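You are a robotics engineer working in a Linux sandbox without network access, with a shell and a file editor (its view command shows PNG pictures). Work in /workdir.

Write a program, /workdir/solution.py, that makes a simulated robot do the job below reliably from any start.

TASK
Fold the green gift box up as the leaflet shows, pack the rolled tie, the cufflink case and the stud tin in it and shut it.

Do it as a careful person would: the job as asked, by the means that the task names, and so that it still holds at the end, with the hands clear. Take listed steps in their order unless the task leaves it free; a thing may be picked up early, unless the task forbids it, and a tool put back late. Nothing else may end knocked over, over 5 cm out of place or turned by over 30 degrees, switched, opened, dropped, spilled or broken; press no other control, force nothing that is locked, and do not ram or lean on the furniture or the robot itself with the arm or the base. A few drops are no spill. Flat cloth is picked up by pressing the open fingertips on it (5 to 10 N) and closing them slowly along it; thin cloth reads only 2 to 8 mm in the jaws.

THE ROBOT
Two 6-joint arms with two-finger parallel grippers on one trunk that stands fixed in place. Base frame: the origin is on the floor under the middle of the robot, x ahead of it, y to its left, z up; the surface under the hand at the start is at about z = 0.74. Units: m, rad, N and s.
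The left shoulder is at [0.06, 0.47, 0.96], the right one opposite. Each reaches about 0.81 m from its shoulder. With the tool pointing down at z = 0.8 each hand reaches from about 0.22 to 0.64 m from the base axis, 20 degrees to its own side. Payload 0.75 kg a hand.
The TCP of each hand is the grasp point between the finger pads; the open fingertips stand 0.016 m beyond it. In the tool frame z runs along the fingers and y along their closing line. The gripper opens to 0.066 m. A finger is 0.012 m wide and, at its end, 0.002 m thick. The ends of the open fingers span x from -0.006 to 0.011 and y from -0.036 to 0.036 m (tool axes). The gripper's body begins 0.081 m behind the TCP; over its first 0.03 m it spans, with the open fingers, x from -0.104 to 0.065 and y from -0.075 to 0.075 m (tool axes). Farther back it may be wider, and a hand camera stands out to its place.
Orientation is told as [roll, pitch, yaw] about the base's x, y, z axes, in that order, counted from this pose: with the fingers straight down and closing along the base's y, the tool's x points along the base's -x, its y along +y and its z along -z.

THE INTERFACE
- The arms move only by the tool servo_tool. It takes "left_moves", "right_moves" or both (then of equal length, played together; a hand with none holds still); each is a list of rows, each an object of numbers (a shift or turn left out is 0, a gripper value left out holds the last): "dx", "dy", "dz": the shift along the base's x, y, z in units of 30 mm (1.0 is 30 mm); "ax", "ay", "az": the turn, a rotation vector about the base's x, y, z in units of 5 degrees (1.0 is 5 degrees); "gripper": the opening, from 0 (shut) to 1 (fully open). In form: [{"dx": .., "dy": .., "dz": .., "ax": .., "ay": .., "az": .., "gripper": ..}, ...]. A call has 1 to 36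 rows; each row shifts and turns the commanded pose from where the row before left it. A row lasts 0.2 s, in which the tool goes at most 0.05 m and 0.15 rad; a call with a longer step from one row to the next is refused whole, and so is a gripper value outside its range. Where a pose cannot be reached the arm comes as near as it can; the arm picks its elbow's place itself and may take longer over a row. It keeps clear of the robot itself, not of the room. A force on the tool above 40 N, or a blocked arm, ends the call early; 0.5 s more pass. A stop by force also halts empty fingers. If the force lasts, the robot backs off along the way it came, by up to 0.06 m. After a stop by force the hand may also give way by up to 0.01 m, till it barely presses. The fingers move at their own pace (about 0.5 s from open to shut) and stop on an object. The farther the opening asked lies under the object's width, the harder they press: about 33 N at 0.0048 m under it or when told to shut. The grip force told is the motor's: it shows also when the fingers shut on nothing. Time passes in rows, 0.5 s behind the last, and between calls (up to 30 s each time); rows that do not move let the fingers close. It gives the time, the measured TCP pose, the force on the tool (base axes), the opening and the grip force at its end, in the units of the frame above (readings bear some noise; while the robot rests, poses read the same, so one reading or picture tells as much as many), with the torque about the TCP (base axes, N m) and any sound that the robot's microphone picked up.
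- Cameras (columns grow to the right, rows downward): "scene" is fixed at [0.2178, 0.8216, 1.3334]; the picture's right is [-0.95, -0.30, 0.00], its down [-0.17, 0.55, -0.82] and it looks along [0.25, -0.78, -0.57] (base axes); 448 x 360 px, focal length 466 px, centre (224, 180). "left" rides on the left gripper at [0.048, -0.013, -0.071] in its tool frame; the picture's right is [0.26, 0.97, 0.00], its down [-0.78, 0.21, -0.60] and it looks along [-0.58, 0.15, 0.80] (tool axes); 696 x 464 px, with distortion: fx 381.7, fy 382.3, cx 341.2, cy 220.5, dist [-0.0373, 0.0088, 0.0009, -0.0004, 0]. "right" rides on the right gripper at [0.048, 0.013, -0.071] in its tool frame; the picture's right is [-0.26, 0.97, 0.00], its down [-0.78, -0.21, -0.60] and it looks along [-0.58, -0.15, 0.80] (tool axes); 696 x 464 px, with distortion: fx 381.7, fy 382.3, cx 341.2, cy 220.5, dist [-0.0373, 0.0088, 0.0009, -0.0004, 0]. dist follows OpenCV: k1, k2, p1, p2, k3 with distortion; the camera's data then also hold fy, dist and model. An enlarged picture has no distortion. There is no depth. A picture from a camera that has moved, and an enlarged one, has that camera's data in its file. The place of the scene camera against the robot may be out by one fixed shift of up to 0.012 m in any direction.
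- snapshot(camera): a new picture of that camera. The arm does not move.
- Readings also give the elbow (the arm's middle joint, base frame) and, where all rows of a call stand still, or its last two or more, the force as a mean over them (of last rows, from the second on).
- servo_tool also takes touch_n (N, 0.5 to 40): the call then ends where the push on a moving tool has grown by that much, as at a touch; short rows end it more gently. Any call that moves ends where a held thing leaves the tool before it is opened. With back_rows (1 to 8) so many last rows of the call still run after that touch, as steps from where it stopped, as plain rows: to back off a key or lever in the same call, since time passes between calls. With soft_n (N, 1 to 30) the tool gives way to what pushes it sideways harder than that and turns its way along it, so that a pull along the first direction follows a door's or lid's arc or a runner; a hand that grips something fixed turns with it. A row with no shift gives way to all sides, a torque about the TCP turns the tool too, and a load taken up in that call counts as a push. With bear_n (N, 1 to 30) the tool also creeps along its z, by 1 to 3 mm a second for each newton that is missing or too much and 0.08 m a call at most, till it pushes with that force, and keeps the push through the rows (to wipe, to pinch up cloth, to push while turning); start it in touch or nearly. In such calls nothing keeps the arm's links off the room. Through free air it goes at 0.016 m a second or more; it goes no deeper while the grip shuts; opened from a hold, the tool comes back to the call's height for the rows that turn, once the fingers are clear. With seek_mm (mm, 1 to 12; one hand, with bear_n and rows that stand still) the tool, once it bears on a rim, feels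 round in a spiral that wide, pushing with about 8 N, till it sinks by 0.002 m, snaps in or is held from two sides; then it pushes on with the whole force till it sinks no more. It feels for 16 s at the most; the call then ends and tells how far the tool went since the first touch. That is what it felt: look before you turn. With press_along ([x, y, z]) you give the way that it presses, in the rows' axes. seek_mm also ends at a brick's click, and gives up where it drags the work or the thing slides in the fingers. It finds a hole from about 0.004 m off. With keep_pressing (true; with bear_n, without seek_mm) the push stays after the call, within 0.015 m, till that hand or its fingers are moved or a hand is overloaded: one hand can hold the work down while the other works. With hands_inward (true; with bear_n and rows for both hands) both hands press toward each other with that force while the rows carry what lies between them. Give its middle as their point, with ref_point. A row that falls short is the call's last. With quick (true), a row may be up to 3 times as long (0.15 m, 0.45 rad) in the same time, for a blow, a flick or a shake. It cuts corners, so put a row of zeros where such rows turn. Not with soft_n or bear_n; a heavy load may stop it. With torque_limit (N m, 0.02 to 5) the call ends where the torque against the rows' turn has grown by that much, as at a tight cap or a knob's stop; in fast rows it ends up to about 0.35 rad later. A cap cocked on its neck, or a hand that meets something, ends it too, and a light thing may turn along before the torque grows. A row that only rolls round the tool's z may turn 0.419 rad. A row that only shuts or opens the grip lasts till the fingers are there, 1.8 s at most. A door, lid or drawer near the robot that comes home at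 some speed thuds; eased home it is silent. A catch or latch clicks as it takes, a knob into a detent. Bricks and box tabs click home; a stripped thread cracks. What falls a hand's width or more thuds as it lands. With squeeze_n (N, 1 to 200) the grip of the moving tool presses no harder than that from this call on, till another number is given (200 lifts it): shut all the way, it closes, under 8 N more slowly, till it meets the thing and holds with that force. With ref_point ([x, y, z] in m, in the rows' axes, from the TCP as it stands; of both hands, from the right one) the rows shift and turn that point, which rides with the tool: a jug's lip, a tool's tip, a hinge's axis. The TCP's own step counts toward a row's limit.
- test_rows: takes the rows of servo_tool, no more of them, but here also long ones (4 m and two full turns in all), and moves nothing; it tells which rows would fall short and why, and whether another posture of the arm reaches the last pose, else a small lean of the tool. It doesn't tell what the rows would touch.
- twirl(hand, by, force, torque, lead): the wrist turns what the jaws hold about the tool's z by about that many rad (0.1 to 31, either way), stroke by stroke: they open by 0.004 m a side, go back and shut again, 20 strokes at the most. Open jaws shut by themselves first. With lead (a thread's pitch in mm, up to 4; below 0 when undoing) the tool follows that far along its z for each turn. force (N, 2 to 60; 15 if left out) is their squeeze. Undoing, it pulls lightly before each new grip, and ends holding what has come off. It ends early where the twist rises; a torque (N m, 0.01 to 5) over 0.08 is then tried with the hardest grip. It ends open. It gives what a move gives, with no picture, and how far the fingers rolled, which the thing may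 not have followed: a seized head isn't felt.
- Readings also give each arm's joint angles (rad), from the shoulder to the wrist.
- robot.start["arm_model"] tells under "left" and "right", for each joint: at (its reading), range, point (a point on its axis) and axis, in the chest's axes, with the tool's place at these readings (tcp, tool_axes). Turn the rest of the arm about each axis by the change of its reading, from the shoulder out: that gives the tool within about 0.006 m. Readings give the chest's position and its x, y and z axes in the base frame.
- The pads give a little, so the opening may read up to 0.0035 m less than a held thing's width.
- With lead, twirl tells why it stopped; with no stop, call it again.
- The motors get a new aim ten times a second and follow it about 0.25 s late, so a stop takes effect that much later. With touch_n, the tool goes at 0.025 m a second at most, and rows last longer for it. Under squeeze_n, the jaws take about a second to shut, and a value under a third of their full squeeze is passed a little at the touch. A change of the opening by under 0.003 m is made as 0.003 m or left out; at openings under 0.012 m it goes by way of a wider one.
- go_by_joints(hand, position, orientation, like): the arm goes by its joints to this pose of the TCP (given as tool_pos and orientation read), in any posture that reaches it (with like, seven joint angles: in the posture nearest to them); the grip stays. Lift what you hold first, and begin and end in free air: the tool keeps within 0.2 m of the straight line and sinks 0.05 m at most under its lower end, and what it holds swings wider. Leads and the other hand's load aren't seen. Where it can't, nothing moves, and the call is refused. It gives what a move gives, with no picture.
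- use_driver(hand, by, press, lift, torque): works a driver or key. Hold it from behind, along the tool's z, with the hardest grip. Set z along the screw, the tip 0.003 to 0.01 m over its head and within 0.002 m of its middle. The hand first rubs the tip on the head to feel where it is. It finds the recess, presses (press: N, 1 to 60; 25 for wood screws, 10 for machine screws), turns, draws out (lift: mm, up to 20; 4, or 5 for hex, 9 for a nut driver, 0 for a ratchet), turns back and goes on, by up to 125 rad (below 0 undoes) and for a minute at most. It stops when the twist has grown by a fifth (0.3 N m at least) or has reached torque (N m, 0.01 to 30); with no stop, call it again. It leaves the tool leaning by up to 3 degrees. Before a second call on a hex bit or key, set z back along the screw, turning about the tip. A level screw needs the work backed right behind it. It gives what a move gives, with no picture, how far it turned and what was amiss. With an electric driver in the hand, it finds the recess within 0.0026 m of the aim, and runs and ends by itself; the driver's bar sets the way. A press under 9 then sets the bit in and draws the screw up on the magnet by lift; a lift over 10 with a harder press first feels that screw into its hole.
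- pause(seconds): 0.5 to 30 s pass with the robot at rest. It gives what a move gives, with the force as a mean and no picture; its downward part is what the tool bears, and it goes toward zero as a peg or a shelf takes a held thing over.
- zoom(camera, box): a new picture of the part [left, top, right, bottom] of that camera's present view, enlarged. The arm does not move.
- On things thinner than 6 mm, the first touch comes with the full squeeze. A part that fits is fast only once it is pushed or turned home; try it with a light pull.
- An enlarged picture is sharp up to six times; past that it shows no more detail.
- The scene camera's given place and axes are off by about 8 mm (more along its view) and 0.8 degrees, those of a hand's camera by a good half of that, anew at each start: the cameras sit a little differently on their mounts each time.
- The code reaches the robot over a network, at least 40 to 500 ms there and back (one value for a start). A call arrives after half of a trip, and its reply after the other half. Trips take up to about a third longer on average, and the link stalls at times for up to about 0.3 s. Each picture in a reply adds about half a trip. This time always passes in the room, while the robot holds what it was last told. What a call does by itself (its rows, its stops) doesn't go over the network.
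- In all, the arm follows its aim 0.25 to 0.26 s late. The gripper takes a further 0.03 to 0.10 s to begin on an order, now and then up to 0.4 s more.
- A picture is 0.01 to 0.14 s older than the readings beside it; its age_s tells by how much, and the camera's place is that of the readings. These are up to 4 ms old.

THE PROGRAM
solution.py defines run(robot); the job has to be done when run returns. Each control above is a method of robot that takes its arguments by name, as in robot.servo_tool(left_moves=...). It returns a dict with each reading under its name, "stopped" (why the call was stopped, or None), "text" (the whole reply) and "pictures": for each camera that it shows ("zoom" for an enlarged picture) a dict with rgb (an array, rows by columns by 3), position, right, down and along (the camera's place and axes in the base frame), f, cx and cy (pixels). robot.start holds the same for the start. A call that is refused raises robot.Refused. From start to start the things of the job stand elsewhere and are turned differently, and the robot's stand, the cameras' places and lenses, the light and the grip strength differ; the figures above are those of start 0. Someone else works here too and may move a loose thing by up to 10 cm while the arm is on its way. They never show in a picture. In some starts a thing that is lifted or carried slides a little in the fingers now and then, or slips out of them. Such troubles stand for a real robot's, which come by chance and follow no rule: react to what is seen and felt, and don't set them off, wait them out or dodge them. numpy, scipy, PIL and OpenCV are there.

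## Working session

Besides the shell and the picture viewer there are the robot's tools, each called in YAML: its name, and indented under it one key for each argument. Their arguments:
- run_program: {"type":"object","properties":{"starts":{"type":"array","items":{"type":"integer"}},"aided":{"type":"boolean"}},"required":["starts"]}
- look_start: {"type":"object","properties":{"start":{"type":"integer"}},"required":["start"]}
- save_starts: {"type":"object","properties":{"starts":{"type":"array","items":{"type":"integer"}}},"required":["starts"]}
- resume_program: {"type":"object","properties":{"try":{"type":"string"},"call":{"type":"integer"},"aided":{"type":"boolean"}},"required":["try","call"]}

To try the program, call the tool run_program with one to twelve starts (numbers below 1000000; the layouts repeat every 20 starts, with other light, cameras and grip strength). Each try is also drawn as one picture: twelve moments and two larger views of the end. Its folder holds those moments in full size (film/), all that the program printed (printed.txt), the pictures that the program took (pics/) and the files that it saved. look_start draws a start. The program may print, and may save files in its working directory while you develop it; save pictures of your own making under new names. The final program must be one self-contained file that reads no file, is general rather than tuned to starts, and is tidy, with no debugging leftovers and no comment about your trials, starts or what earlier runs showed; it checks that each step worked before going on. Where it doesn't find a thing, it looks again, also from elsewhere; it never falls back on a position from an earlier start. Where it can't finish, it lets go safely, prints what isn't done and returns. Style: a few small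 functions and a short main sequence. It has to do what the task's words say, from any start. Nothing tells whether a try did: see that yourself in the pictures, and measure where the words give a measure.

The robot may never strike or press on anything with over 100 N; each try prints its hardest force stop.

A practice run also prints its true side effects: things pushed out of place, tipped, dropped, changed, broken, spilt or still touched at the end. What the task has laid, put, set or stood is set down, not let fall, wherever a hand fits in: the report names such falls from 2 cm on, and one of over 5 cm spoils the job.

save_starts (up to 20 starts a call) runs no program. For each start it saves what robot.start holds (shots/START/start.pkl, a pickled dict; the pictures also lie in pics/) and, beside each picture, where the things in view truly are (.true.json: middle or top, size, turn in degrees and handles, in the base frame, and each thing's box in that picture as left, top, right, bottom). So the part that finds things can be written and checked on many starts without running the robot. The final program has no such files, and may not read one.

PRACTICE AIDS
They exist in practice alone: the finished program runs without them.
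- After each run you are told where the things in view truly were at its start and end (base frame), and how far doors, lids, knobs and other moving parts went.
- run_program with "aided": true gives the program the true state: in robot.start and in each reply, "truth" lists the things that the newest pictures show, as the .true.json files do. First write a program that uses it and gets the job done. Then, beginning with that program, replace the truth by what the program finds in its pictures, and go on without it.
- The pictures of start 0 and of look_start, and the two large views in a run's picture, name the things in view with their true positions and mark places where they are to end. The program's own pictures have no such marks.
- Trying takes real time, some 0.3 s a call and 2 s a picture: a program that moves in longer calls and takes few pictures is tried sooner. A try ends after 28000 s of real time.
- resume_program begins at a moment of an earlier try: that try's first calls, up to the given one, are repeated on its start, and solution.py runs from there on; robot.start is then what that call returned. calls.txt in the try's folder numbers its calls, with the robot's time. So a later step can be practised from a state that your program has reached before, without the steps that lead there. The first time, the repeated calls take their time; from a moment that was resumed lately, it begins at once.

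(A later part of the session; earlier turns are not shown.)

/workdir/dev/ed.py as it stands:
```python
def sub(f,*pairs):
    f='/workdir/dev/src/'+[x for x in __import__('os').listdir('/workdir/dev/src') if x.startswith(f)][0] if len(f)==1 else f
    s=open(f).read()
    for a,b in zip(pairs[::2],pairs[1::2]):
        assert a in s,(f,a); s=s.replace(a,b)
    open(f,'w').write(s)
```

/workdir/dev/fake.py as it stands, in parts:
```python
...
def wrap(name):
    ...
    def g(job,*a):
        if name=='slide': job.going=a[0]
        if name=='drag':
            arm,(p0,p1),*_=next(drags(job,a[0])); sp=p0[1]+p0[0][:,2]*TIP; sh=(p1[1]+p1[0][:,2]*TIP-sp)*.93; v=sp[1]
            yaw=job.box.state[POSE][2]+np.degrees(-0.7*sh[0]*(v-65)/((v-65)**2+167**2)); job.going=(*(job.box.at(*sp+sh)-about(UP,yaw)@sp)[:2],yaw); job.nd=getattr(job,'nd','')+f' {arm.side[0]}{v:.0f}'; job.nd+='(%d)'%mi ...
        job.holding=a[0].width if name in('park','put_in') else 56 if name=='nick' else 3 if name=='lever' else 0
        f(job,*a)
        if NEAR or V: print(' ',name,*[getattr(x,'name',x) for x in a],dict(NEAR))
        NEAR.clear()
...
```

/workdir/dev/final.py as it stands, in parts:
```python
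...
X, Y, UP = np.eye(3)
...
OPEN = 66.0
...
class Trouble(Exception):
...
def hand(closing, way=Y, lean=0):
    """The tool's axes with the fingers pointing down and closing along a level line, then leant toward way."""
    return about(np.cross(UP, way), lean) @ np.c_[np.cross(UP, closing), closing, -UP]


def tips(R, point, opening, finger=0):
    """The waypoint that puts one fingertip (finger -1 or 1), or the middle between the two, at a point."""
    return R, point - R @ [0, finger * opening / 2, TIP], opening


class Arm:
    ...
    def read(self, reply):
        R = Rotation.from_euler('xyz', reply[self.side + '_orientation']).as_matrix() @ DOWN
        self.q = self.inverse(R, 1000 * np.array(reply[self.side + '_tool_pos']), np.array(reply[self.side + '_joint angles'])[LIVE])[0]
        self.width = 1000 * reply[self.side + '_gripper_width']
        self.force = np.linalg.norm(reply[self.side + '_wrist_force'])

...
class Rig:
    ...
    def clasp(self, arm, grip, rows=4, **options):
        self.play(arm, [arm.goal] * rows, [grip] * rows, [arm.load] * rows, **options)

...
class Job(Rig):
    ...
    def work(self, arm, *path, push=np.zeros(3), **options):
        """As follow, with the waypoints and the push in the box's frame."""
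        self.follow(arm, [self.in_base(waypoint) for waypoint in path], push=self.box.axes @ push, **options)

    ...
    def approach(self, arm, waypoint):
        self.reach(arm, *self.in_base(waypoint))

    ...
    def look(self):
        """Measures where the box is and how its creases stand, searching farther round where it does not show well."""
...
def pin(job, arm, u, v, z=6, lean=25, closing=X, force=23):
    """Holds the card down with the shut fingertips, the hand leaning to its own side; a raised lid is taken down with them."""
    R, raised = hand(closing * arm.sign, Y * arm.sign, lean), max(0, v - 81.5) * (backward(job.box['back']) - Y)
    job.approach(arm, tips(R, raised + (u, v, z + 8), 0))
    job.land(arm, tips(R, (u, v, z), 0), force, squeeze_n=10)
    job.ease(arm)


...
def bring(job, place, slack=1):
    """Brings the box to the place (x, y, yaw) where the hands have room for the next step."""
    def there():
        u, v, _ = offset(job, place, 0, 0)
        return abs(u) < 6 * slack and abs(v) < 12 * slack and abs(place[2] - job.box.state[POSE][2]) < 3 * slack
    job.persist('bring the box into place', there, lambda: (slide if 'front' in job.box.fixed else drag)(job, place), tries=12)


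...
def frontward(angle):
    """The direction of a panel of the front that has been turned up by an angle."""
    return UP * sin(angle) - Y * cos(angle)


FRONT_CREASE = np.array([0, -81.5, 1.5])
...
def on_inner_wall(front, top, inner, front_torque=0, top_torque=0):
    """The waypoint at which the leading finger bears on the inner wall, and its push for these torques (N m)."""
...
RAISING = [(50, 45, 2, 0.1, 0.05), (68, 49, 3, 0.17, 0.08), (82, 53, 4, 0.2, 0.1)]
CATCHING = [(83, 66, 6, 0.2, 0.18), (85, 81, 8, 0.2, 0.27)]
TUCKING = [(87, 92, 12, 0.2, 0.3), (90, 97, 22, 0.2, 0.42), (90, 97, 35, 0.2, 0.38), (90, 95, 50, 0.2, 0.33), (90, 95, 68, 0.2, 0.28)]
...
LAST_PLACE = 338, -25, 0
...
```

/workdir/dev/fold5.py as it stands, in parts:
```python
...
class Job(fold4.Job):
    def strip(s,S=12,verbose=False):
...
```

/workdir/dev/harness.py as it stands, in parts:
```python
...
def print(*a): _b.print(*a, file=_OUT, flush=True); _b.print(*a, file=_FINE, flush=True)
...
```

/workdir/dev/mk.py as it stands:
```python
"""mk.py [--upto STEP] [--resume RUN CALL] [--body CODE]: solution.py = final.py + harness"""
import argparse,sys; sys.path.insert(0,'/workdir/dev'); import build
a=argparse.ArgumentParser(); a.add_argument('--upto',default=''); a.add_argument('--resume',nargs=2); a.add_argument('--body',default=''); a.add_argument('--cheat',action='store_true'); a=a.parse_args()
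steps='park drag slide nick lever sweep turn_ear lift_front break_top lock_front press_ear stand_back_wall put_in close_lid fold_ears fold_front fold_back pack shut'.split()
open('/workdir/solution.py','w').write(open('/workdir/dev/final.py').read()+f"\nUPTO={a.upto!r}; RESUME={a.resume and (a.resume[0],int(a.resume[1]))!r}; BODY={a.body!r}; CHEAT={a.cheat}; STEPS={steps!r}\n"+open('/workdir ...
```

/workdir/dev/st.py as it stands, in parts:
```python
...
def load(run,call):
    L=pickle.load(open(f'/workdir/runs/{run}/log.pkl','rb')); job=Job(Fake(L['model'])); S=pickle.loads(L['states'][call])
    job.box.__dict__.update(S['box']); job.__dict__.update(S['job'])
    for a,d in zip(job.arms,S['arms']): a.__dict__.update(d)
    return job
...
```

```bash
cd /workdir; grep -B9 -A2 "leaflet moved" runs/086_start111/fine.txt | cut -c1-170; cat dev/clear.py | head -70; python3 - <<'E'
import json,glob,numpy as np
for n in range(20):
    T={}
    for s in (n,n+20):
        for f in glob.glob(f'/workdir/shots/{s}/pics/*.true.json'):
            J=json.load(open(f)); J=J if isinstance(J,list) else J.get('things',J)
            for t in J:
                if 'leaflet' in t['name']: T=t
    print(n,{k:T.get(k) for k in ('centre','size','yaw')})
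E
```

```text
   301 r [-75.7 -59.3  34.5] [ -9.8 -60.8  38. ] w 66.0 F [-11.6 -12.7   5. ] | [393.  50.   4.] s-=119 s+=84 fe+=5 be+=-32 w-=1
   302 r [-67.  -59.5  28. ] [ -1.1 -60.9  31.3] w 66.0 F [-12.3 -11.3   6.9] | [393.  50.   4.] s-=135 s+=84 fe-=-1 fe+=5 be-=-1 be+=-32 w-=1
   303 r [-62.7 -60.4  23. ] [  3.3 -60.6  26.4] w 66.0 F [-16.4 -13.3  19.6] | [393.  51.   4.] s-=144 s+=84 fe-=-19 fe+=5 be-=-19 be+=-32 w-=1
   304 r [-59.3 -60.6  18. ] [  6.6 -60.9  21.4] w 66.0 F [-12.7 -11.7  18.9] | [393.  51.   4.] s-=154 s+=84 fe-=-52 fe+=5 be-=-52 be+=-32 w-=1
   305 r [-106.8  -58.3   56.4] [-40.9 -59.6  59.1] w 66.0 F [11.2 15.5 -4.3] | [393.  51.   4.] s-=84 s+=84 fe-=-34 fe+=5 be-=-34 be+=-32 w-=1
   306 r [-105.3  -57.3  112.2] [-39.4 -58.3 115.4] w 66.0 F [-0.8 -1.  -6.2] | [393.  51.   4.] s-=84 s+=84 fe-=-34 fe+=5 be-=-34 be+=-32 w-=1
   307 l [19.8 55.7  8.5] [19.8 55.7  8.5] w 0.0 F [-3.3  2.2 -4.5] | [393.  50.   4.] s-=84 s+=84 fe-=-34 fe+=5 be-=-34 be+=-32 w-=1
   308 l [ 21.9  56.4 113.2] [ 21.9  56.4 113.2] w 0.0 F [-2.2  0.8 -7.2] | [393.  50.   4.] s-=84 s+=84 fe-=-34 fe+=5 be-=-34 be+=-32 w-=1
   309 l [ 29.8 211.  305.5] [ 93.7 194.4 305.6] w 66.0 F [-1.   0.6 -6.4] | [393.  50.   4.] s-=84 s+=84 fe-=-34 fe+=5 be-=-34 be+=-32 w-=1
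  !! box leaflet moved 1 to [0.627, 0.1, 0.873] call 310 hand 0.31 away
   310 r [ -41.8 -129.4  284.9] [-89.6 -83.9 286. ] w 66.0 F [-2.6 -2.1 -6.5] | [393.  50.   4.] s-=84 s+=84 fe-=-34 fe+=5 be-=-34 be+=-32 w-=1
   311 r [ -37.9 -130.8  306. ] [ -98.  -103.8  308.6] w 66.0 F [-0.4  1.  -5.5] | [393.  50.   4.] s-=84 s+=84 fe-=-34 fe+=5 be-=-34 be+=-32 w-=1
--
   343 l [  0.3 178.    7.1] [  0.3 178.    7.1] w 0.0 F [ 7.6 -8.9 16.9] | [395.  49.   4.] s-=80 s+=84 fe-=-34 fe+=5 be-=82 be+=-32 F=-1 w-=1
   344 l [ -0.  178.5   7. ] [ -0.  178.5   7. ] w 0.0 F [ 5.6 -6.8 24.3] | [395.  49.   4.] s-=80 s+=84 fe-=-33 fe+=5 be-=82 be+=-32 F=-1 w-=1
   345 l [  0.8 177.5   6.9] [  0.8 177.5   6.9] w 0.0 F [ 4.8 -4.8 19.3] | [394.  50.   4.] s-=80 s+=84 fe-=-33 fe+=5 be-=82 be+=-32 F=-1 w-=1
   346 r [-111.6 -116.7   30.4] [ -77.3 -116.9   30.3] w 34.3 F [-7.8 -9.8  2.4] | [394.  50.   4.] s-=80 s+=84 fe-=-13 fe+=5 be-=82 be+=-32 w-=1
   347 r [-78.1 -50.1  28.1] [-82.5 -48.3  28.2] w 4.8 F [1.7 2.7 4.1] | [394.  50.   4.] s-=84 s+=84 fe-=153 fe+=5 be-=82 be+=-32 F=1 B=-1 L=1 w-=1
   348 r [-56.8 -98.4  62.2] [-52.3 -74.5  61.2] w 24.4 F [ 0.1  1.2 -6.7] | [394.  50.   4.] s-=81 s+=84 fe-=82 fe+=5 be-=82 be+=-32 F=1 B=-1 L=1 w-=1
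   349 r [-53.2 -94.6 119.3] [-48.7 -70.7 118.5] w 24.4 F [-2.1 -1.4 -6.3] | [394.  50.   4.] s-=81 s+=84 fe-=82 fe+=5 be-=82 be+=-32 F=1 B=-1 L=1 w-=1
   350 l [  2.  177.3   7.8] [  2.  177.3   7.8] w 0.0 F [ 0.1  0.2 -5.7] | [394.  50.   4.] s-=81 s+=84 fe-=82 fe+=5 be-=82 be+=-32 F=1 B=-1 L=1 w-=1
   351 l [  4.9 178.5 114. ] [  4.9 178.5 114. ] w 0.0 F [-1.6 -0.5 -7.4] | [394.  50.   4.] s-=81 s+=84 fe-=82 fe+=5 be-=82 be+=-32 F=1 B=-1 L=1 w-=1
  !! box leaflet moved 1 to [0.628, 0.1, 0.873] call 352 hand 0.31 away
   352 l [ 27.3 210.9 300.7] [ 91.3 194.8 300.4] w 66.0 F [-10.4   8.1  -6.3] | [394.  50.   4.] s-=81 s+=84 fe-=82 fe+=4 be-=82 be+=-32 F=1 B=-1 L=1 w-=1
   353 r [ -38.  -129.4  304.1] [ -98.1 -102.4  307.7] w 66.0 F [-0.5 -0.5 -4.8] | [394.  50.   4.] s-=81 s+=84 fe-=82 fe+=4 be-=82 be+=-32 F=1 B=-1 L=1 w-=1
"""dev: clearances of the hands (point clouds)"""
import numpy as np
from scipy.spatial import cKDTree
from card import PANELS, NAMES, panel_frames, SLABS
def box(x0,x1,y0,y1,s0,s1,d=7):
    g=[np.linspace(a,b,int(abs(b-a)/d)+2) for a,b in ((x0,x1),(y0,y1),(16-s0,16-s1))]
    P=np.stack(np.meshgrid(*g),-1).reshape(-1,3); return P[((P==P.min(0))|(P==P.max(0))).any(1)]
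BODY={'rail':box(-20,20,-75,75,90,112),'cam':box(20,65,-22,22,90,110),'d405':box(-104,-50,-21,21,113,147),'body':box(-35,35,-35,35,112,230,10)}
def cloud(w,s0=0):
    F=[]
    for s in np.arange(s0,88,6.):
        k=min(s,68)/68
        for x in np.linspace(-5.5-21.5*k,5.5+24.5*k,5):
            for y in (w/2+5*(s>62),w/2+1.5+23*min(s,55)/55): F+=[(x,y,16-s),(x,-y,16-s)]
    parts={'finger':np.array(F),**BODY}
    return np.vstack(list(parts.values())),np.concatenate([[k]*len(v) for k,v in parts.items()])
def card_gap(P,angles,skip=()):
    fr=panel_frames([angles.get(n,0) for n in NAMES]); best=(1e9,'',0)
    for n,(N,off) in zip(NAMES,SLABS):
        if n in skip: continue
        R,t=fr[n]; d=(((P-t)@R)@N.T-off).max(1); i=d.argmin()
        if d[i]<best[0]: best=(d[i],n,i)
    return best
def report(poses,o,B,angles,skip=()):
    """poses: side -> (R,p,w)"""
    out={}; W={}
    for side,(R,p,w) in poses.items():
        P,L=cloud(w,42); P=P@R.T+p; W[side]=P,L
        d,n,i=card_gap((P-o)@B,angles,skip); out[side[0]+'-card']=(d,f'{L[i]}/{n}')
        d=np.maximum(P[:,0]-180,P[:,2]-833); i=d.argmin(); out[side[0]+'-plate']=(d[i],L[i])
        foot=np.where(P[:,1]>-95,np.minimum(488+0.21*(P[:,1]+85),np.where(P[:,1]>50,512-0.05*(P[:,1]-60),1e3)),1e3)
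        d=foot+0.6*(P[:,2]-740)-P[:,0]; i=d.argmin(); out[side[0]+'-leaf']=(d[i],L[i])
    d,j=cKDTree(W['left'][0]).query(W['right'][0]); i=d.argmin(); out['hands']=(d[i],f"{W['left'][1][j[i]]}/{W['right'][1][i]}")
    return out
0 {'centre': None, 'size': None, 'yaw': None}
1 {'centre': None, 'size': None, 'yaw': None}
2 {'centre': None, 'size': None, 'yaw': None}
3 {'centre': [0.602, 0.266, 0.873], 'size': [0.42, 0.193, 0.265], 'yaw': -87.0}
4 {'centre': None, 'size': None, 'yaw': None}
5 {'centre': None, 'size': None, 'yaw': None}
6 {'centre': None, 'size': None, 'yaw': None}
7 {'centre': [0.632, 0.147, 0.873], 'size': [0.42, 0.193, 0.265], 'yaw': -97.0}
8 {'centre': [0.673, 0.247, 0.873], 'size': [0.42, 0.193, 0.265], 'yaw': -82.0}
9 {'centre': None, 'size': None, 'yaw': None}
10 {'centre': [0.662, 0.074, 0.873], 'size': [0.42, 0.193, 0.265], 'yaw': -104.0}
11 {'centre': [0.626, 0.1, 0.873], 'size': [0.42, 0.193, 0.265], 'yaw': -102.0}
12 {'centre': None, 'size': None, 'yaw': None}
13 {'centre': None, 'size': None, 'yaw': None}
14 {'centre': None, 'size': None, 'yaw': None}
15 {'centre': None, 'size': None, 'yaw': None}
16 {'centre': None, 'size': None, 'yaw': None}
17 {'centre': None, 'size': None, 'yaw': None}
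18 {'centre': None, 'size': None, 'yaw': None}
19 {'centre': None, 'size': None, 'yaw': None}
```

```bash
cd /workdir; python3 - <<'E'
import sys; sys.path.insert(0,'dev')
from ed import sub
sub('i', '''        if job.right.width < 11.5:
            break
    else:
        raise Trouble('the inner wall does not go home')
''', '''        if job.right.width < 11.5:
            break
    if not 6.5 < job.right.width < 11.5:
        raise Trouble('the inner wall is not home over the ears')
''', '''    job.clasp(job.right, 30, squeeze_n=10)
''', '''    job.clasp(job.right, OPEN, squeeze_n=10)
''', '''def squeeze_home(job):
''', '''def roll_over(job, stations):
    for station in stations:
        waypoint, push = on_inner_wall(*station)
        job.work(job.right, waypoint, pace=4, push=push)


def catch_ears(job):
    """Raises the front by its inner wall and presses the ears down with that, twice, so that they slip under the wall top."""
    (R, p, opening), _ = on_inner_wall(job.box['front'], job.box['top'], job.box['inner'])
    job.approach(job.right, (R, p - Y * 16, opening))
    pin(job, job.left, 0, 60, lean=35)
    roll_over(job, RAISING + CATCHING + RAISING[-1:] + CATCHING)


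def scoop_front(job):
    """Raises a front that is curled already: the trailing finger pushes the front wall, the leading one comes over the inner wall."""
    def behind(front, opening=OPEN, away=2):
        return tips(hand(Y, -Y, 20), FRONT_CREASE + 50 * frontward(front) - UP * 12 - Y * away, opening, -1)

    job.approach(job.right, behind(job.box['front'], away=12))
    pin(job, job.left, 0, 60, lean=35)
    job.work(job.right, *map(behind, np.linspace(job.box['front'], 90, 4)), behind(90, 46), pace=4, push=Y * 4, finger=-1)


def squeeze_home(job):
''', '''{'front': 45, 'top': 55, 'inner': 20})
''', '''{'front': 45, 'top': 55, 'inner': 20}, {'front': 50, 'top': 52, 'inner': 60})
''', '''        (R, p, opening), _ = on_inner_wall(box['front'], box['top'], box['inner'])
        job.approach(arm, (R, p - Y * 16, opening))
        pin(job, job.left, 0, 60, lean=35)
        for station in RAISING + CATCHING + RAISING[-1:] + CATCHING + TUCKING:
            waypoint, push = on_inner_wall(*station)
            job.work(arm, waypoint, pace=4, push=push)
''', '''        (scoop_front if box['top'] + box['inner'] > 85 else catch_ears)(job)
        roll_over(job, TUCKING)
''')
E
python3 dev/mk.py --resume 086_start104 474 --body "
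for a in job.arms: a.read(job.robot.start); a.let_be()
job.box.state[POSE]=346,6,-1
job.expect({**LOCKED, 'side-': 88, 'side+': 88}, {'front': 45, 'top': 55, 'inner': 20}, {'front': 50, 'top': 52, 'inner': 60}); job.look()
job.persist('lock the inner wall', lambda: 'front' in job.box.fixed, lambda: lock_front(job), tries=2)
"
```

```text
(no output)
```

resume_program:
  try: "085_start104"
  call: 510
  aided: true

```text
start 104: the program ran to its end; ended at 1229 s after 71 calls; force stops 1, the hardest at 40 N; side effects: none; picture: runs/090_start104/film.png
truly, at the start (base frame, m): green gift box middle [0.435, 0.035, 0.741], turned 5.0 degrees; rolled tie middle [0.623, -0.142, 0.757], turned -28.0 degrees; green gift box inside top [0.435, 0.036, 0.743], turned 5.0 degrees; cufflink case middle [0.601, -0.234, 0.753], turned 42.0 degrees; stud tin middle [0.435, -0.218, 0.751], turned -61.0 degrees; green gift box left side middle [0.32, 0.024, 0.741], turned to 0.0 degrees (shut 90.0, open 0.0); green gift box left back ear middle [0.31, 0.128, 0.741], turned to 0.0 degrees (shut 90.0, open 0.0); green gift box back wall middle [0.425, 0.14, 0.741], turned to -0.0 degrees (shut 90.0, open 0.0); green gift box left front ear middle [0.33, -0.083, 0.741], turned to -0.0 degrees (shut 90.0, open 0.0); green gift box front wall middle [0.445, -0.071, 0.741], turned to -0.0 degrees (shut 90.0, open 0.0); green gift box wall top middle [0.448, -0.098, 0.741], turned to -0.0 degrees (shut 90.0, open 0.0); green gift box left lid wing middle [0.31, 0.233, 0.741], turned to 0.0 degrees (shut 90.0, open 0.0); green gift box lid middle [0.415, 0.24, 0.741], turned to 0.0 degrees (shut 90.0, open 0.0); green gift box right side middle [0.55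, 0.046, 0.741], turned to 0.0 degrees (shut 90.0, open 0.0); green gift box inner wall middle [0.45, -0.125, 0.741], turned to 0.0 degrees (shut 90.0, open 0.0); green gift box right back ear middle [0.54, 0.15, 0.741], turned to 0.0 degrees (shut 90.0, open 0.0)
truly, at the end (base frame, m): green gift box middle [0.343, 0.003, 0.742], turned -1.0 degrees; rolled tie middle [0.515, -0.294, 0.757], turned -57.0 degrees; green gift box inside top [0.343, 0.005, 0.743], turned -1.0 degrees; cufflink case middle [0.379, -0.291, 0.753], turned -1.0 degrees; stud tin middle [0.458, -0.294, 0.751], turned -91.0 degrees; green gift box wall top middle [0.342, -0.076, 0.79], turned to 89.6 degrees (shut 90.0, open 0.0); green gift box left front ear middle [0.279, -0.075, 0.766], turned to 89.6 degrees (shut 90.0, open 0.0); green gift box front wall middle [0.342, -0.079, 0.766], turned to 89.4 degrees (shut 90.0, open 0.0); green gift box inner wall middle [0.342, -0.072, 0.766], turned to 89.5 degrees (shut 90.0, open 0.0); green gift box right back ear middle [0.41, 0.087, 0.766], turned to 75.0 degrees (shut 90.0, open 0.0); green gift box right lid wing middle [0.451, 0.211, 0.742], turned to 0.1 degrees (shut 90.0, open 0.0); green gift box lid middle [0.346, 0.209, 0.741], turned to 0.2 degrees (shut 90.0, open 0.0); green gift box right front ear middle [0.404, -0.076, 0.766], turned to 89.6 degrees (shut 90.0, open 0.0); green gift box left side middle [0.251, 0.004, 0.766], turned to 89.2 degrees (shut 90.0, open 0.0); green gift box lid flap middle [0.347, 0.305, 0.742], turned to 0.2 degrees (shut 90.0, open 0.0); green gift box back wall middle [0.344, 0.109, 0.742], turned to -0.2 degrees (shut 90.0, open 0.0)
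truly, parts that move: green gift box left side turns from 90 (shut) to 0 (open) degrees: 0 at the start, 0 to 89.2 on the way, 89.2 at the end; green gift box left back ear turns from 90 (shut) to 0 (open) degrees: 0 at the start, 0 to 81 on the way, 80.9 at the end; green gift box back wall turns from 90 (shut) to 0 (open) degrees: -0 at the start, -1.2 to 4.2 on the way, -0.2 at the end; green gift box left front ear turns from 90 (shut) to 0 (open) degrees: -0 at the start, -0 to 90 on the way, 89.6 at the end; green gift box front wall turns from 90 (shut) to 0 (open) degrees: -0 at the start, -0 to 90.3 on the way, 89.4 at the end; green gift box wall top turns from 90 (shut) to 0 (open) degrees: -0 at the start, -0 to 89.6 on the way, 89.6 at the end; green gift box left lid wing turns from 90 (shut) to 0 (open) degrees: 0 at the start, 0 to 1.3 on the way, 1.3 at the end; green gift box lid turns from 90 (shut) to 0 (open) degrees: 0 at the start, -0.3 to 0.2 on the way, 0.2 at the end
```

```bash
cd /workdir; grep -v " l \[" runs/090_start104/fine.txt | sed -n '3,70p' | cut -c1-190 | sed 's/be-=[0-9]* be+=[0-9]* //; s/ w-=1//'
```

```text
    look 0.92 [480] err [ 1.3  1.  -0.1] | [345.   3.  -1.] s-=84 s+=78 fe-=83 fe+=82 F=51 T=50 I=62 | s+~85 fe-~87 fe+~89 T~70 I~40
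lock_front  t=1069
   481 r [  -3.2 -127.3  103.3] [ -2.4 -64.9 124.6] w 65.9 F [0.4 1.1 3.6] | [345.   3.  -1.] s-=84 s+=84 fe-=83 fe+=82 F=51 T=50 I=62
   482 r [  -0.8 -124.4   30.3] [ -0.7 -62.4  52.5] w 65.9 F [2.4 2.1 3.4] | [345.   3.  -1.] s-=84 s+=84 fe-=83 fe+=82 F=51 T=50 I=62
   489 r [  1.5 -82.9  36.3] [  1.7 -35.2  53.8] w 50.8 F [ 8.7  8.3 -3.4] | [345.   3.  -1.] s-=83 s+=82 fe-=90 fe+=90 F=87 T=45 I=58
   490 r [  1.3 -90.5  38. ] [  1.3 -44.7  37.7] w 45.8 F [-4.5 -6.1  4.8] | [345.   3.  -1.] s-=83 s+=83 fe-=89 fe+=89 F=87 T=38 I=84
   491 r [  1.3 -94.3  30.4] [  1.4 -48.9  29.8] w 45.4 F [-0.4  5.7 17.9] | [345.   3.  -1.] s-=84 s+=84 fe-=89 fe+=89 F=88 T=38 I=96
   492 r [  2.1 -93.   23.6] [  2.  -51.4  23.2] w 41.6 F [ 2.1  9.  14.7] | [345.   3.  -1.] s-=85 s+=85 fe-=89 fe+=89 F=88 T=43 I=101
   493 r [  1.5 -92.4  15.9] [  1.4 -56.2  15.6] w 36.2 F [ 4.8 11.1 12.1] | [345.   3.  -1.] s-=86 s+=86 fe-=89 fe+=89 F=89 T=51 I=105
   494 r [ -0.9 -96.5   3.8] [ -0.9 -68.1   3.1] w 28.4 F [ 3.7 11.2  6.6] | [345.   3.  -1.] s-=88 s+=88 fe-=90 fe+=90 F=90 T=63 I=112
   495 r [ -0.5 -88.1   2.4] [ -0.5 -72.5   2.1] w 15.6 F [-0.5  7.7  8.1] | [344.   3.  -1.] s-=88 s+=88 fe-=90 fe+=90 F=90 T=71 I=109
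   496 r [ -0.6 -80.9   4.4] [ -0.6 -72.1   4.3] w 8.8 F [ 0.6 -1.5 -1.9] | [344.   3.  -1.] s-=88 s+=88 fe-=90 fe+=90 F=90 T=71 I=109 tilt 1
   497 r [ -0.1 -80.4  14.7] [ -0.1 -71.9  13.6] w 8.6 F [-14.  -16.5   0.1] | [344.   3.  -1.] s-=89 s+=89 fe-=90 fe+=90 F=90 T=75 I=106 B=4 tilt 4
   498 r [ -0.  -81.2  12.3] [ -0.  -72.3  12.3] w 8.9 F [-10.6 -12.4  -0.2] | [345.   4.  -1.] s-=89 s+=89 fe-=90 fe+=90 F=90 T=74 I=106 B=3 tilt 3
   499 r [  0.2 -81.1  12. ] [  0.2 -72.2  12. ] w 8.9 F [-10.6 -11.4  -0.5] | [345.   4.  -1.] s-=89 s+=89 fe-=90 fe+=90 F=90 T=75 I=106 B=3 tilt 3
   500 r [  0.3 -81.2  12.1] [  0.3 -72.   12.1] w 9.2 F [-11.3 -11.2  -0.1] | [345.   4.  -1.] s-=89 s+=89 fe-=90 fe+=90 F=90 T=75 I=106 B=3 tilt 3
   501 r [  0.5 -81.2  12.3] [  0.5 -71.8  12.3] w 9.4 F [-10.9 -11.4   0. ] | [345.   4.  -1.] s-=89 s+=89 fe-=90 fe+=90 F=90 T=75 I=106 B=3 tilt 3
   502 r [ -0.  -81.4   2.3] [ -0.  -71.9   2.3] w 9.5 F [-3.4  0.3 10.2] | [344.   3.  -1.] s-=89 s+=89 fe-=90 fe+=90 F=90 T=76 I=104
   503 r [  0.2 -80.7   6.6] [  0.2 -71.3   6.5] w 9.4 F [-1.7  1.9 -9.1] | [344.   3.  -1.] s-=89 s+=89 fe-=90 fe+=90 F=90 T=76 I=104 B=2 tilt 2
   504 r [   3.7 -109.5   10.6] [  4.  -43.5  10.5] w 66.0 F [2.7 2.9 1.1] | [344.   4.  -1.] s-=89 s+=89 fe-=90 fe+=90 F=90 T=76 I=103
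  .. call 504 right stopped in row 1 (left hand): the force on the tool passed its limit at 40 N (the readings
lock the inner wall: stopped in row 1 (left hand): the force on the tool passed its limit at 40 N (the readings are from after the stop); the commanded pose is now the measured one
   505 r [   3.4 -109.7   10.4] [  3.7 -43.7  10.2] w 66.0 F [1.7 2.4 1.2] | [344.   4.  -1.] s-=89 s+=89 fe-=90 fe+=90 F=90 T=76 I=103
   506 r [   1.2 -110.5  106.3] [  1.1 -44.5 104.9] w 66.0 F [-0.2 -1.2 -6.4] | [344.   4.  -1.] s-=89 s+=89 fe-=90 fe+=90 F=90 T=76 I=103
   507 r [ -36.3 -431.   275.2] [ -37.8 -365.1  277. ] w 66.0 F [8.8 4.3 1.8] | [344.   4.  -1.] s-=89 s+=89 fe-=90 fe+=90 F=90 T=76 I=103
   511 r [ -38.8 -432.3  274.5] [ -40.2 -366.3  276.3] w 66.0 F [4.7 1.8 1. ] | [344.   4.  -1.] s-=89 s+=89 fe-=90 fe+=90 F=90 T=76 I=103
   512 r [ -36.7 -440.7  262.8] [ -37.8 -374.8  262.6] w 66.0 F [-0.2  1.1  7. ] | [344.   4.  -1.] s-=89 s+=89 fe-=90 fe+=90 F=90 T=76 I=103
   516 r [ -20.8 -135.6  296.8] [ -83.2 -114.   297.5] w 66.0 F [ -7.5 -10.6  -6.1] | [344.   4.  -1.] s-=89 s+=89 fe-=90 fe+=90 F=90 T=76 I=103
   519 r [ -20.9 -133.9  297.1] [ -83.3 -112.4  297.8] w 66.0 F [-5.3 -9.5 -6.3] | [344.   4.  -1.] s-=89 s+=89 fe-=90 fe+=90 F=90 T=76 I=103
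    look 0.89 [520] err [1.4 2.5 0.4] | [344.   4.  -1.] s-=89 s+=89 fe-=90 fe+=90 F=90 T=76 I=103 | T~81 I~99
lock_front  t=1167
   521 r [ -1.7 -96.9 114.2] [ -2.1 -57.9 113.1] w 39.0 F [1.3 2.5 4.3] | [344.   4.  -1.] s-=89 s+=89 fe-=90 fe+=90 F=90 T=76 I=103
   522 r [  0.6 -95.   12. ] [  0.3 -56.1  12.1] w 39.0 F [0.9 2.2 4. ] | [344.   4.  -1.] s-=89 s+=89 fe-=90 fe+=90 F=90 T=76 I=103
   523 r [  1.9 -82.6  12. ] [  1.9 -68.5  10.3] w 14.2 F [ -7.4 -12.4   2.9] | [344.   4.  -1.] s-=89 s+=89 fe-=90 fe+=90 F=90 T=76 I=103
   524 r [  2.1 -80.9  12.9] [  2.  -72.3  12.8] w 8.6 F [ -8.7 -11.9   2.6] | [344.   5.  -1.] s-=89 s+=89 fe-=90 fe+=90 F=90 T=76 I=104 tilt 1
   525 r [  2.1 -80.6  12.3] [  2.  -72.   12.2] w 8.6 F [ -6.  -10.8   2.2] | [344.   5.  -1.] s-=89 s+=89 fe-=90 fe+=90 F=90 T=77 I=104
   526 r [  2.2 -81.3  12.3] [  2.1 -72.7  12.2] w 8.6 F [-3.8 -5.8  1.3] | [344.   6.  -1.] s-=89 s+=89 fe-=90 fe+=90 F=90 T=77 I=104
   527 r [  2.2 -81.2  12.2] [  2.1 -72.6  12.1] w 8.6 F [-3.9 -4.8  1.7] | [344.   6.  -1.] s-=89 s+=89 fe-=90 fe+=90 F=90 T=77 I=104
   528 r [  2.4 -81.7   9.7] [  2.3 -73.1   9.7] w 8.6 F [ 1.3  0.1 21.7] | [344.   6.  -1.] s-=89 s+=89 fe-=90 fe+=90 F=90 T=80 I=100 heard: click, click
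  .. call 528 right  heard: click, click
   529 r [  2.1 -81.   11.5] [  2.  -72.4  11.4] w 8.6 F [ 2.7  2.6 -4.6] | [343.   5.  -1.] s-=89 s+=89 fe-=90 fe+=90 F=90 T=80 I=100
   530 r [   2.8 -109.    12.8] [  2.4 -43.2  12.3] w 65.8 F [-2.4 -2.8 -3.6] | [343.   5.  -1.] s-=89 s+=89 fe-=90 fe+=90 F=90 T=80 I=99
   531 r [   3.5 -107.4  109.8] [  3.3 -41.6 108.7] w 65.8 F [-0.2 -1.8 -7. ] | [343.   5.  -1.] s-=89 s+=89 fe-=90 fe+=90 F=90 T=80 I=99
   532 r [  1.9 -73.1 116.2] [  1.9 -61.8 125.8] w 14.9 F [ 8.5  9.1 -4.3] | [343.   5.  -1.] s-=89 s+=89 fe-=90 fe+=90 F=90 T=80 I=99
   533 r [  0.6 -71.7  61.5] [  0.6 -71.7  61.5] w 0.0 F [1.2 1.6 3.9] | [343.   5.  -1.] s-=89 s+=89 fe-=90 fe+=90 F=90 T=80 I=99
   534 r [  5.7 -68.2  49.6] [  5.7 -68.2  49.6] w 0.0 F [-8.3 -8.5  8. ] | [343.   5.  -1.] s-=89 s+=89 fe-=90 fe+=90 F=90 T=80 I=99
   535 r [  6.  -68.8  48.7] [  6.  -68.8  48.7] w 0.0 F [ 1.6  4.1 17.5] | [343.   5.  -1.] s-=89 s+=89 fe-=90 fe+=90 F=90 T=80 I=99
   536 r [  6.  -69.6  47.9] [  6.  -69.6  47.9] w 0.0 F [ 3.2  4.3 25. ] | [343.   5.  -1.] s-=89 s+=89 fe-=90 fe+=90 F=89 T=87 I=92 B=-1 tilt 1
   537 r [  5.9 -69.9  47.7] [  5.9 -69.9  47.7] w 0.0 F [ 1.6  0.7 20.9] | [343.   5.  -1.] s-=89 s+=89 fe-=90 fe+=90 F=89 T=90 I=90 B=-1 tilt 2
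   538 r [  8.  -65.1  50.5] [  8.  -65.1  50.5] w 0.0 F [-1.9 -1.4 -3.6] | [343.   3.  -1.] s-=89 s+=89 fe-=90 fe+=90 F=89 T=90 I=90
   539 r [  7.4 -70.3 111.5] [  7.4 -70.3 111.5] w 0.0 F [-1.1 -0.9 -7.8] | [343.   3.  -1.] s-=89 s+=89 fe-=90 fe+=90 F=89 T=90 I=90
   541 r [ -20.7 -126.   304.5] [ -83.1 -105.2  306.6] w 65.8 F [ 0.  -1.4 -5.8] | [343.   3.  -1.] s-=89 s+=89 fe-=90 fe+=90 F=89 T=90 I=90
   544 r [ -20.5 -126.6  306.4] [ -83.  -105.8  308.3] w 65.8 F [ 0.3  0.8 -4.2] | [343.   3.  -1.] s-=89 s+=89 fe-=90 fe+=90 F=89 T=90 I=90
    look 0.83 [545] err [1.1 2.  0.3] | [343.   3.  -1.] s-=89 s+=89 fe-=90 fe+=90 F=89 T=90 I=90 | T~30 I~61
END t=1228 calls 545 wall 183 from 16:14:12 cpu 50 [343.   3.  -1.] s-=89 s+=89 fe-=90 fe+=90 F=89 T=90 I=90 [('rolled tie', [0.515, -0.294, 0.757]), ('cufflink case', [0.
```

```bash
cd /workdir; python3 - <<'E'
import sys; sys.path.insert(0,'dev')
from ed import sub
sub('i', '''    arm, box, clicks = job.right, job.box, job.clicks
''', '''    arm, box = job.right, job.box
''', '''    if box['front'] < 80:
''', '''    if box['front'] < 80:
        job.clicks = 0
''', 'job.clicks < clicks + 2', 'job.clicks < 2', 'job.clicks > clicks:', 'job.clicks:')
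import glob,re
for d in sorted(glob.glob('runs/08[46]_start*')):
    L=open(d+'/fine.txt').read().split('\n'); i=next(k for k,l in enumerate(L) if l.startswith('fold_back')); step='';out=[];last=None;n=0
    for l in L[i:]:
        if re.match(r'[a-z]',l): step=l.split(' t=')[0].split('(')[0].strip(); n=0
        m=re.match(r'\s+\d+ ([lr]) .* T=(\d+)',l)
        if m:
            n+=1; T=int(m.group(2))
            if last is None or abs(T-last)>=2: out.append(f'{step}#{n}{m.group(1)}:{T}'); last=T
    print(d[5:],*out)
E
```

```text
084_start59 slide#1r:85 slide#5r:83 slide#5r:81
084_start60 slide#1r:89 slide#5r:87 slide#5r:85
084_start61 slide#1r:90 slide#5r:88 slide#5r:86 slide#5r:84
084_start62 slide#1r:89 slide#5r:87 slide#5r:85
084_start63 slide#1r:88 slide#5r:86 slide#5r:84 slide#5r:82 put_in cufflink case#10r:80
084_start64 slide#1r:88 slide#5r:86
084_start67 slide#1r:88 slide#5r:86
084_start71 slide#1r:90 slide#5r:88 slide#5r:86
086_start103 slide#1r:88 slide#5r:86
086_start104 press_ear back ear+#1r:90 slide#5r:88
086_start111 slide#1r:91 slide#5r:89 slide#5r:87
```

```bash
cd /workdir; python3 - <<'E'
import sys; sys.path.insert(0,'dev')
from ed import sub
sub('i', '''            pin(job, arm, u, -70.5, z=51, lean=40, closing=-Y)
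''', '''            press_top(job, u)
''', '''def lock_front(job):
''', '''def press_top(job, u):
    """Presses the wall top level with the slanted fingers, which drives the tabs down."""
    pin(job, job.right, u, -70.5, z=51, lean=40, closing=-Y)


def lock_front(job):
''')
sub('j', '''    """Goes through the things twice, since packing one may shift another."""
''', '''    """Levels the wall top, which creeps up as the box is slid; goes through the things twice, since one may shift another."""
    bring(job, LAST_PLACE, slack=1.5)
    with suppress(Trouble):
        press_top(job, 0)
    job.look()
''')
E
sed -i "s/if name in('park','put_in') else 56/if name in('park','put_in') else 8.6 if name=='lock_front' else 56/" dev/fake.py
cat dev/src/c_card.py; python3 dev/build.py; sed -n '/^def roll_over/,/^def fold_front/p' dev/final.py; timeout 200 python3 dev/fake.py 5 2>&1 | cut -c1-200 | tail -22
```

```text
# ---------------------------------------------------------------- the card

def mirrored(half):
    return half + [(-u, v) for u, v in half[::-1]]


def blank_panels():
    """name: (parent, a point of the crease, the way from the crease to the free edge, convex outline)"""
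    panels = {
        'floor': (None, (0, -81.5), (0, 1), mirrored([(91.5, -81.5), (91.5, 81.5)])),
        'front': ('floor', (0, -81.5), (0, -1), mirrored([(91.5, -129.7), (91.5, -81.5)])),
        'top': ('front', (0, -129.7), (0, -1), mirrored([(88.5, -136.5), (88.5, -129.7)])),
        'inner': ('top', (0, -136.5), (0, -1), mirrored([(85.6, -183.2), (88.5, -136.5)])),
        'back': ('floor', (0, 81.5), (0, 1), mirrored([(91.5, 81.5), (91.5, 129.5)])),
        'lid': ('back', (0, 129.5), (0, 1), mirrored([(87.5, 129.5), (87.5, 282.8)])),
        'flap': ('lid', (0, 282.8), (0, 1), mirrored([(82, 282.8), (70.3, 322.2)]))}
    for s, n in ((-1, '-'), (1, '+')):
        for name, parent, point, way, outline in (
                ('side', 'floor', (91.5, 0), (1, 0), [(91.5, -80), (139.5, -80), (139.5, 78.3), (91.5, 78.3)]),
                ('front ear', 'side' + n, (0, -78.3), (0, -1),
                 [(94.7, -78.3), (94.7, -138.8), (127.4, -138.8), (137.5, -119), (137.5, -78.3)]),
                ('back ear', 'side' + n, (0, 78.3), (0, 1),
                 [(94.7, 78.3), (94.7, 133), (127.5, 133), (137.5, 113), (137.5, 78.3)]),
                ('wing', 'lid', (86.9, 0), (1, 0),
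                 [(86.9, 135), (98.6, 139.1), (110, 150), (119.3, 164.4), (126.8, 179.5), (126.8, 260.6), (86.9, 276)]),
                ('tab', 'inner', (0, -183.2), (0, -1), [(32, -183.2), (34, -186.1), (65, -186.1), (67, -183.2)])):
            panels[name + n] = (parent, (s * point[0], point[1]), (s * way[0], way[1]), [(s * u, v) for u, v in outline])
    return panels


PANELS = blank_panels()
NAMES = list(PANELS)


def offspring(name):
    """A panel and all that hang on it."""
    return [name] + [each for child in NAMES if PANELS[child][0] == name for each in offspring(child)]


def panel_frames(angles):
    """The turns and shifts that take each panel from its flat place to where the crease angles put it."""
    frames = {None: (np.eye(3), np.zeros(3))}
    for (name, (parent, point, way, _)), angle in zip(PANELS.items(), angles):
        R, hinge = about(np.array([way[1], -way[0], 0]), angle), np.array([*point, THICK / 2])
        frames[name] = frames[parent][0] @ R, frames[parent][0] @ (hinge - R @ hinge) + frames[parent][1]
    return [np.array([frames[name][k] for name in NAMES]) for k in (0, 1)]


def placed(frames, panel, points):
    return np.einsum('nij,nj->ni', frames[0][panel], points) + frames[1][panel]


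def slab(name):
    """A panel as the planes that bound it, and which of them are printed green rather than cut."""
    corners = np.array(PANELS[name][3], float)
    ends = np.roll(corners, -1, 0)
    normals = (ends - corners) @ np.array([[0, -1], [1, 0]])
    normals *= (np.sign(((corners - corners.mean(0)) * normals).sum(1)) / np.linalg.norm(normals, axis=1))[:, None]
    creased = [(np.abs((corners - point) @ way) < 2) & (np.abs((ends - point) @ way) < 2)
               for other, (parent, point, way, _) in PANELS.items() if name in (other, parent) and 'tab' not in other]
    return (np.vstack([np.c_[normals, 0 * normals[:, 0]], UP, -UP]), np.r_[(normals * corners).sum(1), THICK, 0],
            np.r_[np.any(creased + [np.zeros(len(corners), bool)], 0), True, True])


def rim_samples(spacing=5.0):
    """Points along both rims and the middle of every panel's edges: (panel, point, way along the edge)."""
    rows = []
    for i, name in enumerate(NAMES):
        corners = np.array(PANELS[name][3], float)
        for a, b in zip(corners, np.roll(corners, -1, 0)):
            n = int(np.linalg.norm(b - a) / spacing)
            rows += [[i, *(a + (b - a) * (k + 0.5) / n), z, *unit(b - a), 0] for k in range(n) for z in (0, THICK / 2, THICK)]
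    rows = np.array(rows)
    return rows[:, 0].astype(int), rows[:, 1:4], rows[:, 4:]


def face_samples(spacing=20):
    """Points spread over the panels: (panel, point)."""
    grid = np.array([(u, v, THICK / 2) for u in range(-130, 131, spacing) for v in range(-175, 320, spacing)])
    panel, spot = np.nonzero([(grid @ normals.T < offsets).all(1) for normals, offsets, _ in SLABS])
    return panel, grid[spot]


SLABS = [slab(name) for name in NAMES]
RIM_PANEL, RIM_POINT, RIM_ALONG = rim_samples()
FACE_PANEL, FACE_POINT = face_samples()


def cast(frames, origin, rays):
    """How far each ray goes till it meets the card, and whether the card is green there."""
    depth, green = np.full(len(rays), np.inf), np.zeros(len(rays), bool)
    for R, t, (normals, offsets, printed) in zip(*frames, SLABS):
        rate = normals @ R.T @ rays.T + 1e-12
        at = (offsets + 0.1 - normals @ R.T @ (origin - t))[:, None] / rate
        entering = np.where(rate < 0, at, -np.inf)
        near = entering.max(0)
        hit = np.flatnonzero((near < np.where(rate > 0, at, np.inf).min(0)) & (near > 0) & (near < depth))
        depth[hit], green[hit] = near[hit], printed[entering[:, hit].argmax(0)]
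    return depth, green
def roll_over(job, stations):
    for station in stations:
        waypoint, push = on_inner_wall(*station)
        job.work(job.right, waypoint, pace=4, push=push)


def catch_ears(job):
    """Raises the front by its inner wall and presses the ears down with that, twice, so that they slip under the wall top."""
    (R, p, opening), _ = on_inner_wall(job.box['front'], job.box['top'], job.box['inner'])
    job.approach(job.right, (R, p - Y * 16, opening))
    pin(job, job.left, 0, 60, lean=35)
    roll_over(job, RAISING + CATCHING + RAISING[-1:] + CATCHING)


def scoop_front(job):
    """Raises a front that is curled already: the trailing finger pushes the front wall, the leading one comes over the inner wall."""
    def behind(front, opening=OPEN, away=2):
        return tips(hand(Y, -Y, 20), FRONT_CREASE + 50 * frontward(front) - UP * 12 - Y * away, opening, -1)

    job.approach(job.right, behind(job.box['front'], away=12))
    pin(job, job.left, 0, 60, lean=35)
    job.work(job.right, *map(behind, np.linspace(job.box['front'], 90, 4)), behind(90, 46), pace=4, push=Y * 4, finger=-1)


def squeeze_home(job):
    """Pinches the inner wall against the front wall. The pads' friction holds its tabs down on the floor, so the hand rocks."""
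    def shift(*poses, **options):
        with suppress(Trouble):  # the card slides between the pads
            job.work(job.right, *[tips(hand(Y, -Y, lean), (0, -78, z), 0) for lean, z in poses], **options)

    for force in 14, 20, 26, 32, 32, 32, 32, 32:
        shift((-7, 12), squeeze_n=force)
        shift((4, 12), (0, 12), pace=3)
        if job.right.width < 11.5:
            break
    if not 6.5 < job.right.width < 11.5:
        raise Trouble('the inner wall is not home over the ears')
    for force in 12, 6, 3:
        job.clasp(job.right, 0, squeeze_n=force)
    shift((0, 8), pace=2, push=-UP * 15)
    shift((0, 11))
    job.clasp(job.right, OPEN, squeeze_n=10)


def press_top(job, u):
    """Presses the wall top level with the slanted fingers, which drives the tabs down."""
    pin(job, job.right, u, -70.5, z=51, lean=40, closing=-Y)


def lock_front(job):
    """Rolls the wall top and the inner wall over the ears, squeezes them home and presses the tabs into their slots."""
    arm, box = job.right, job.box
    job.expect({**LOCKED, 'side-': 88, 'side+': 88}, {'front': 45, 'top': 55, 'inner': 20}, {'front': 50, 'top': 52, 'inner': 60})
    if box['front'] < 80:
        job.clicks = 0
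        (scoop_front if box['top'] + box['inner'] > 85 else catch_ears)(job)
        roll_over(job, TUCKING)
        job.clasp(arm, 0, squeeze_n=8)
        job.work(arm, tips(hand(Y), (0, -77, 13), 0), pace=4)
    else:
        job.approach(arm, tips(hand(Y), (0, -77, 13), 40))
    squeeze_home(job)
    for u in 0, -48, 48:
        if u == 0 or job.clicks < 2:
            press_top(job, u)
    job.look()
    if box['front'] > 80 and job.clicks:
        for name, angle in LOCKED.items():
            box[name] = angle
        box.fixed |= set(LOCKED)


def fold_front(job):
start 5
  cal {'llim4': 8}
  park stud tin {'rlim1': 6, 'r-leaf': (13, 'finger')}
  parked [array([ 460., -290.]), array([ 370., -290.]), array([ 550., -290.])]
  nick {'r-plate': (12, 'rail'), 'llim5': 8, 'hands': (14, 'rail/finger')}
  sweep side+ {'hands': (24, 'cam/d405')}
  sweep side- {'r-plate': (14, 'rail'), 'hands': (24, 'd405/cam')}
  turn_ear front ear+ {'rlim1': 14}
  lever front {'llim1': 9}
  lever wing- {'r-leaf': (10, 'rail')}
  lever wing+ {'r-plate': (20, 'rail')}
  lever back {'r-plate': (23, 'rail')}
  sweep wing+ {'hands': (15, 'cam/d405')}
  sweep wing- {'hands': (21, 'cam/d405'), 'rlim1': 13, 'llim1': 13}
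  sweep flap {'hands': (14, 'rail/d405'), 'llim1': 13}
  put_in cufflink case {'rlim1': 13}
[738, 6626]
```

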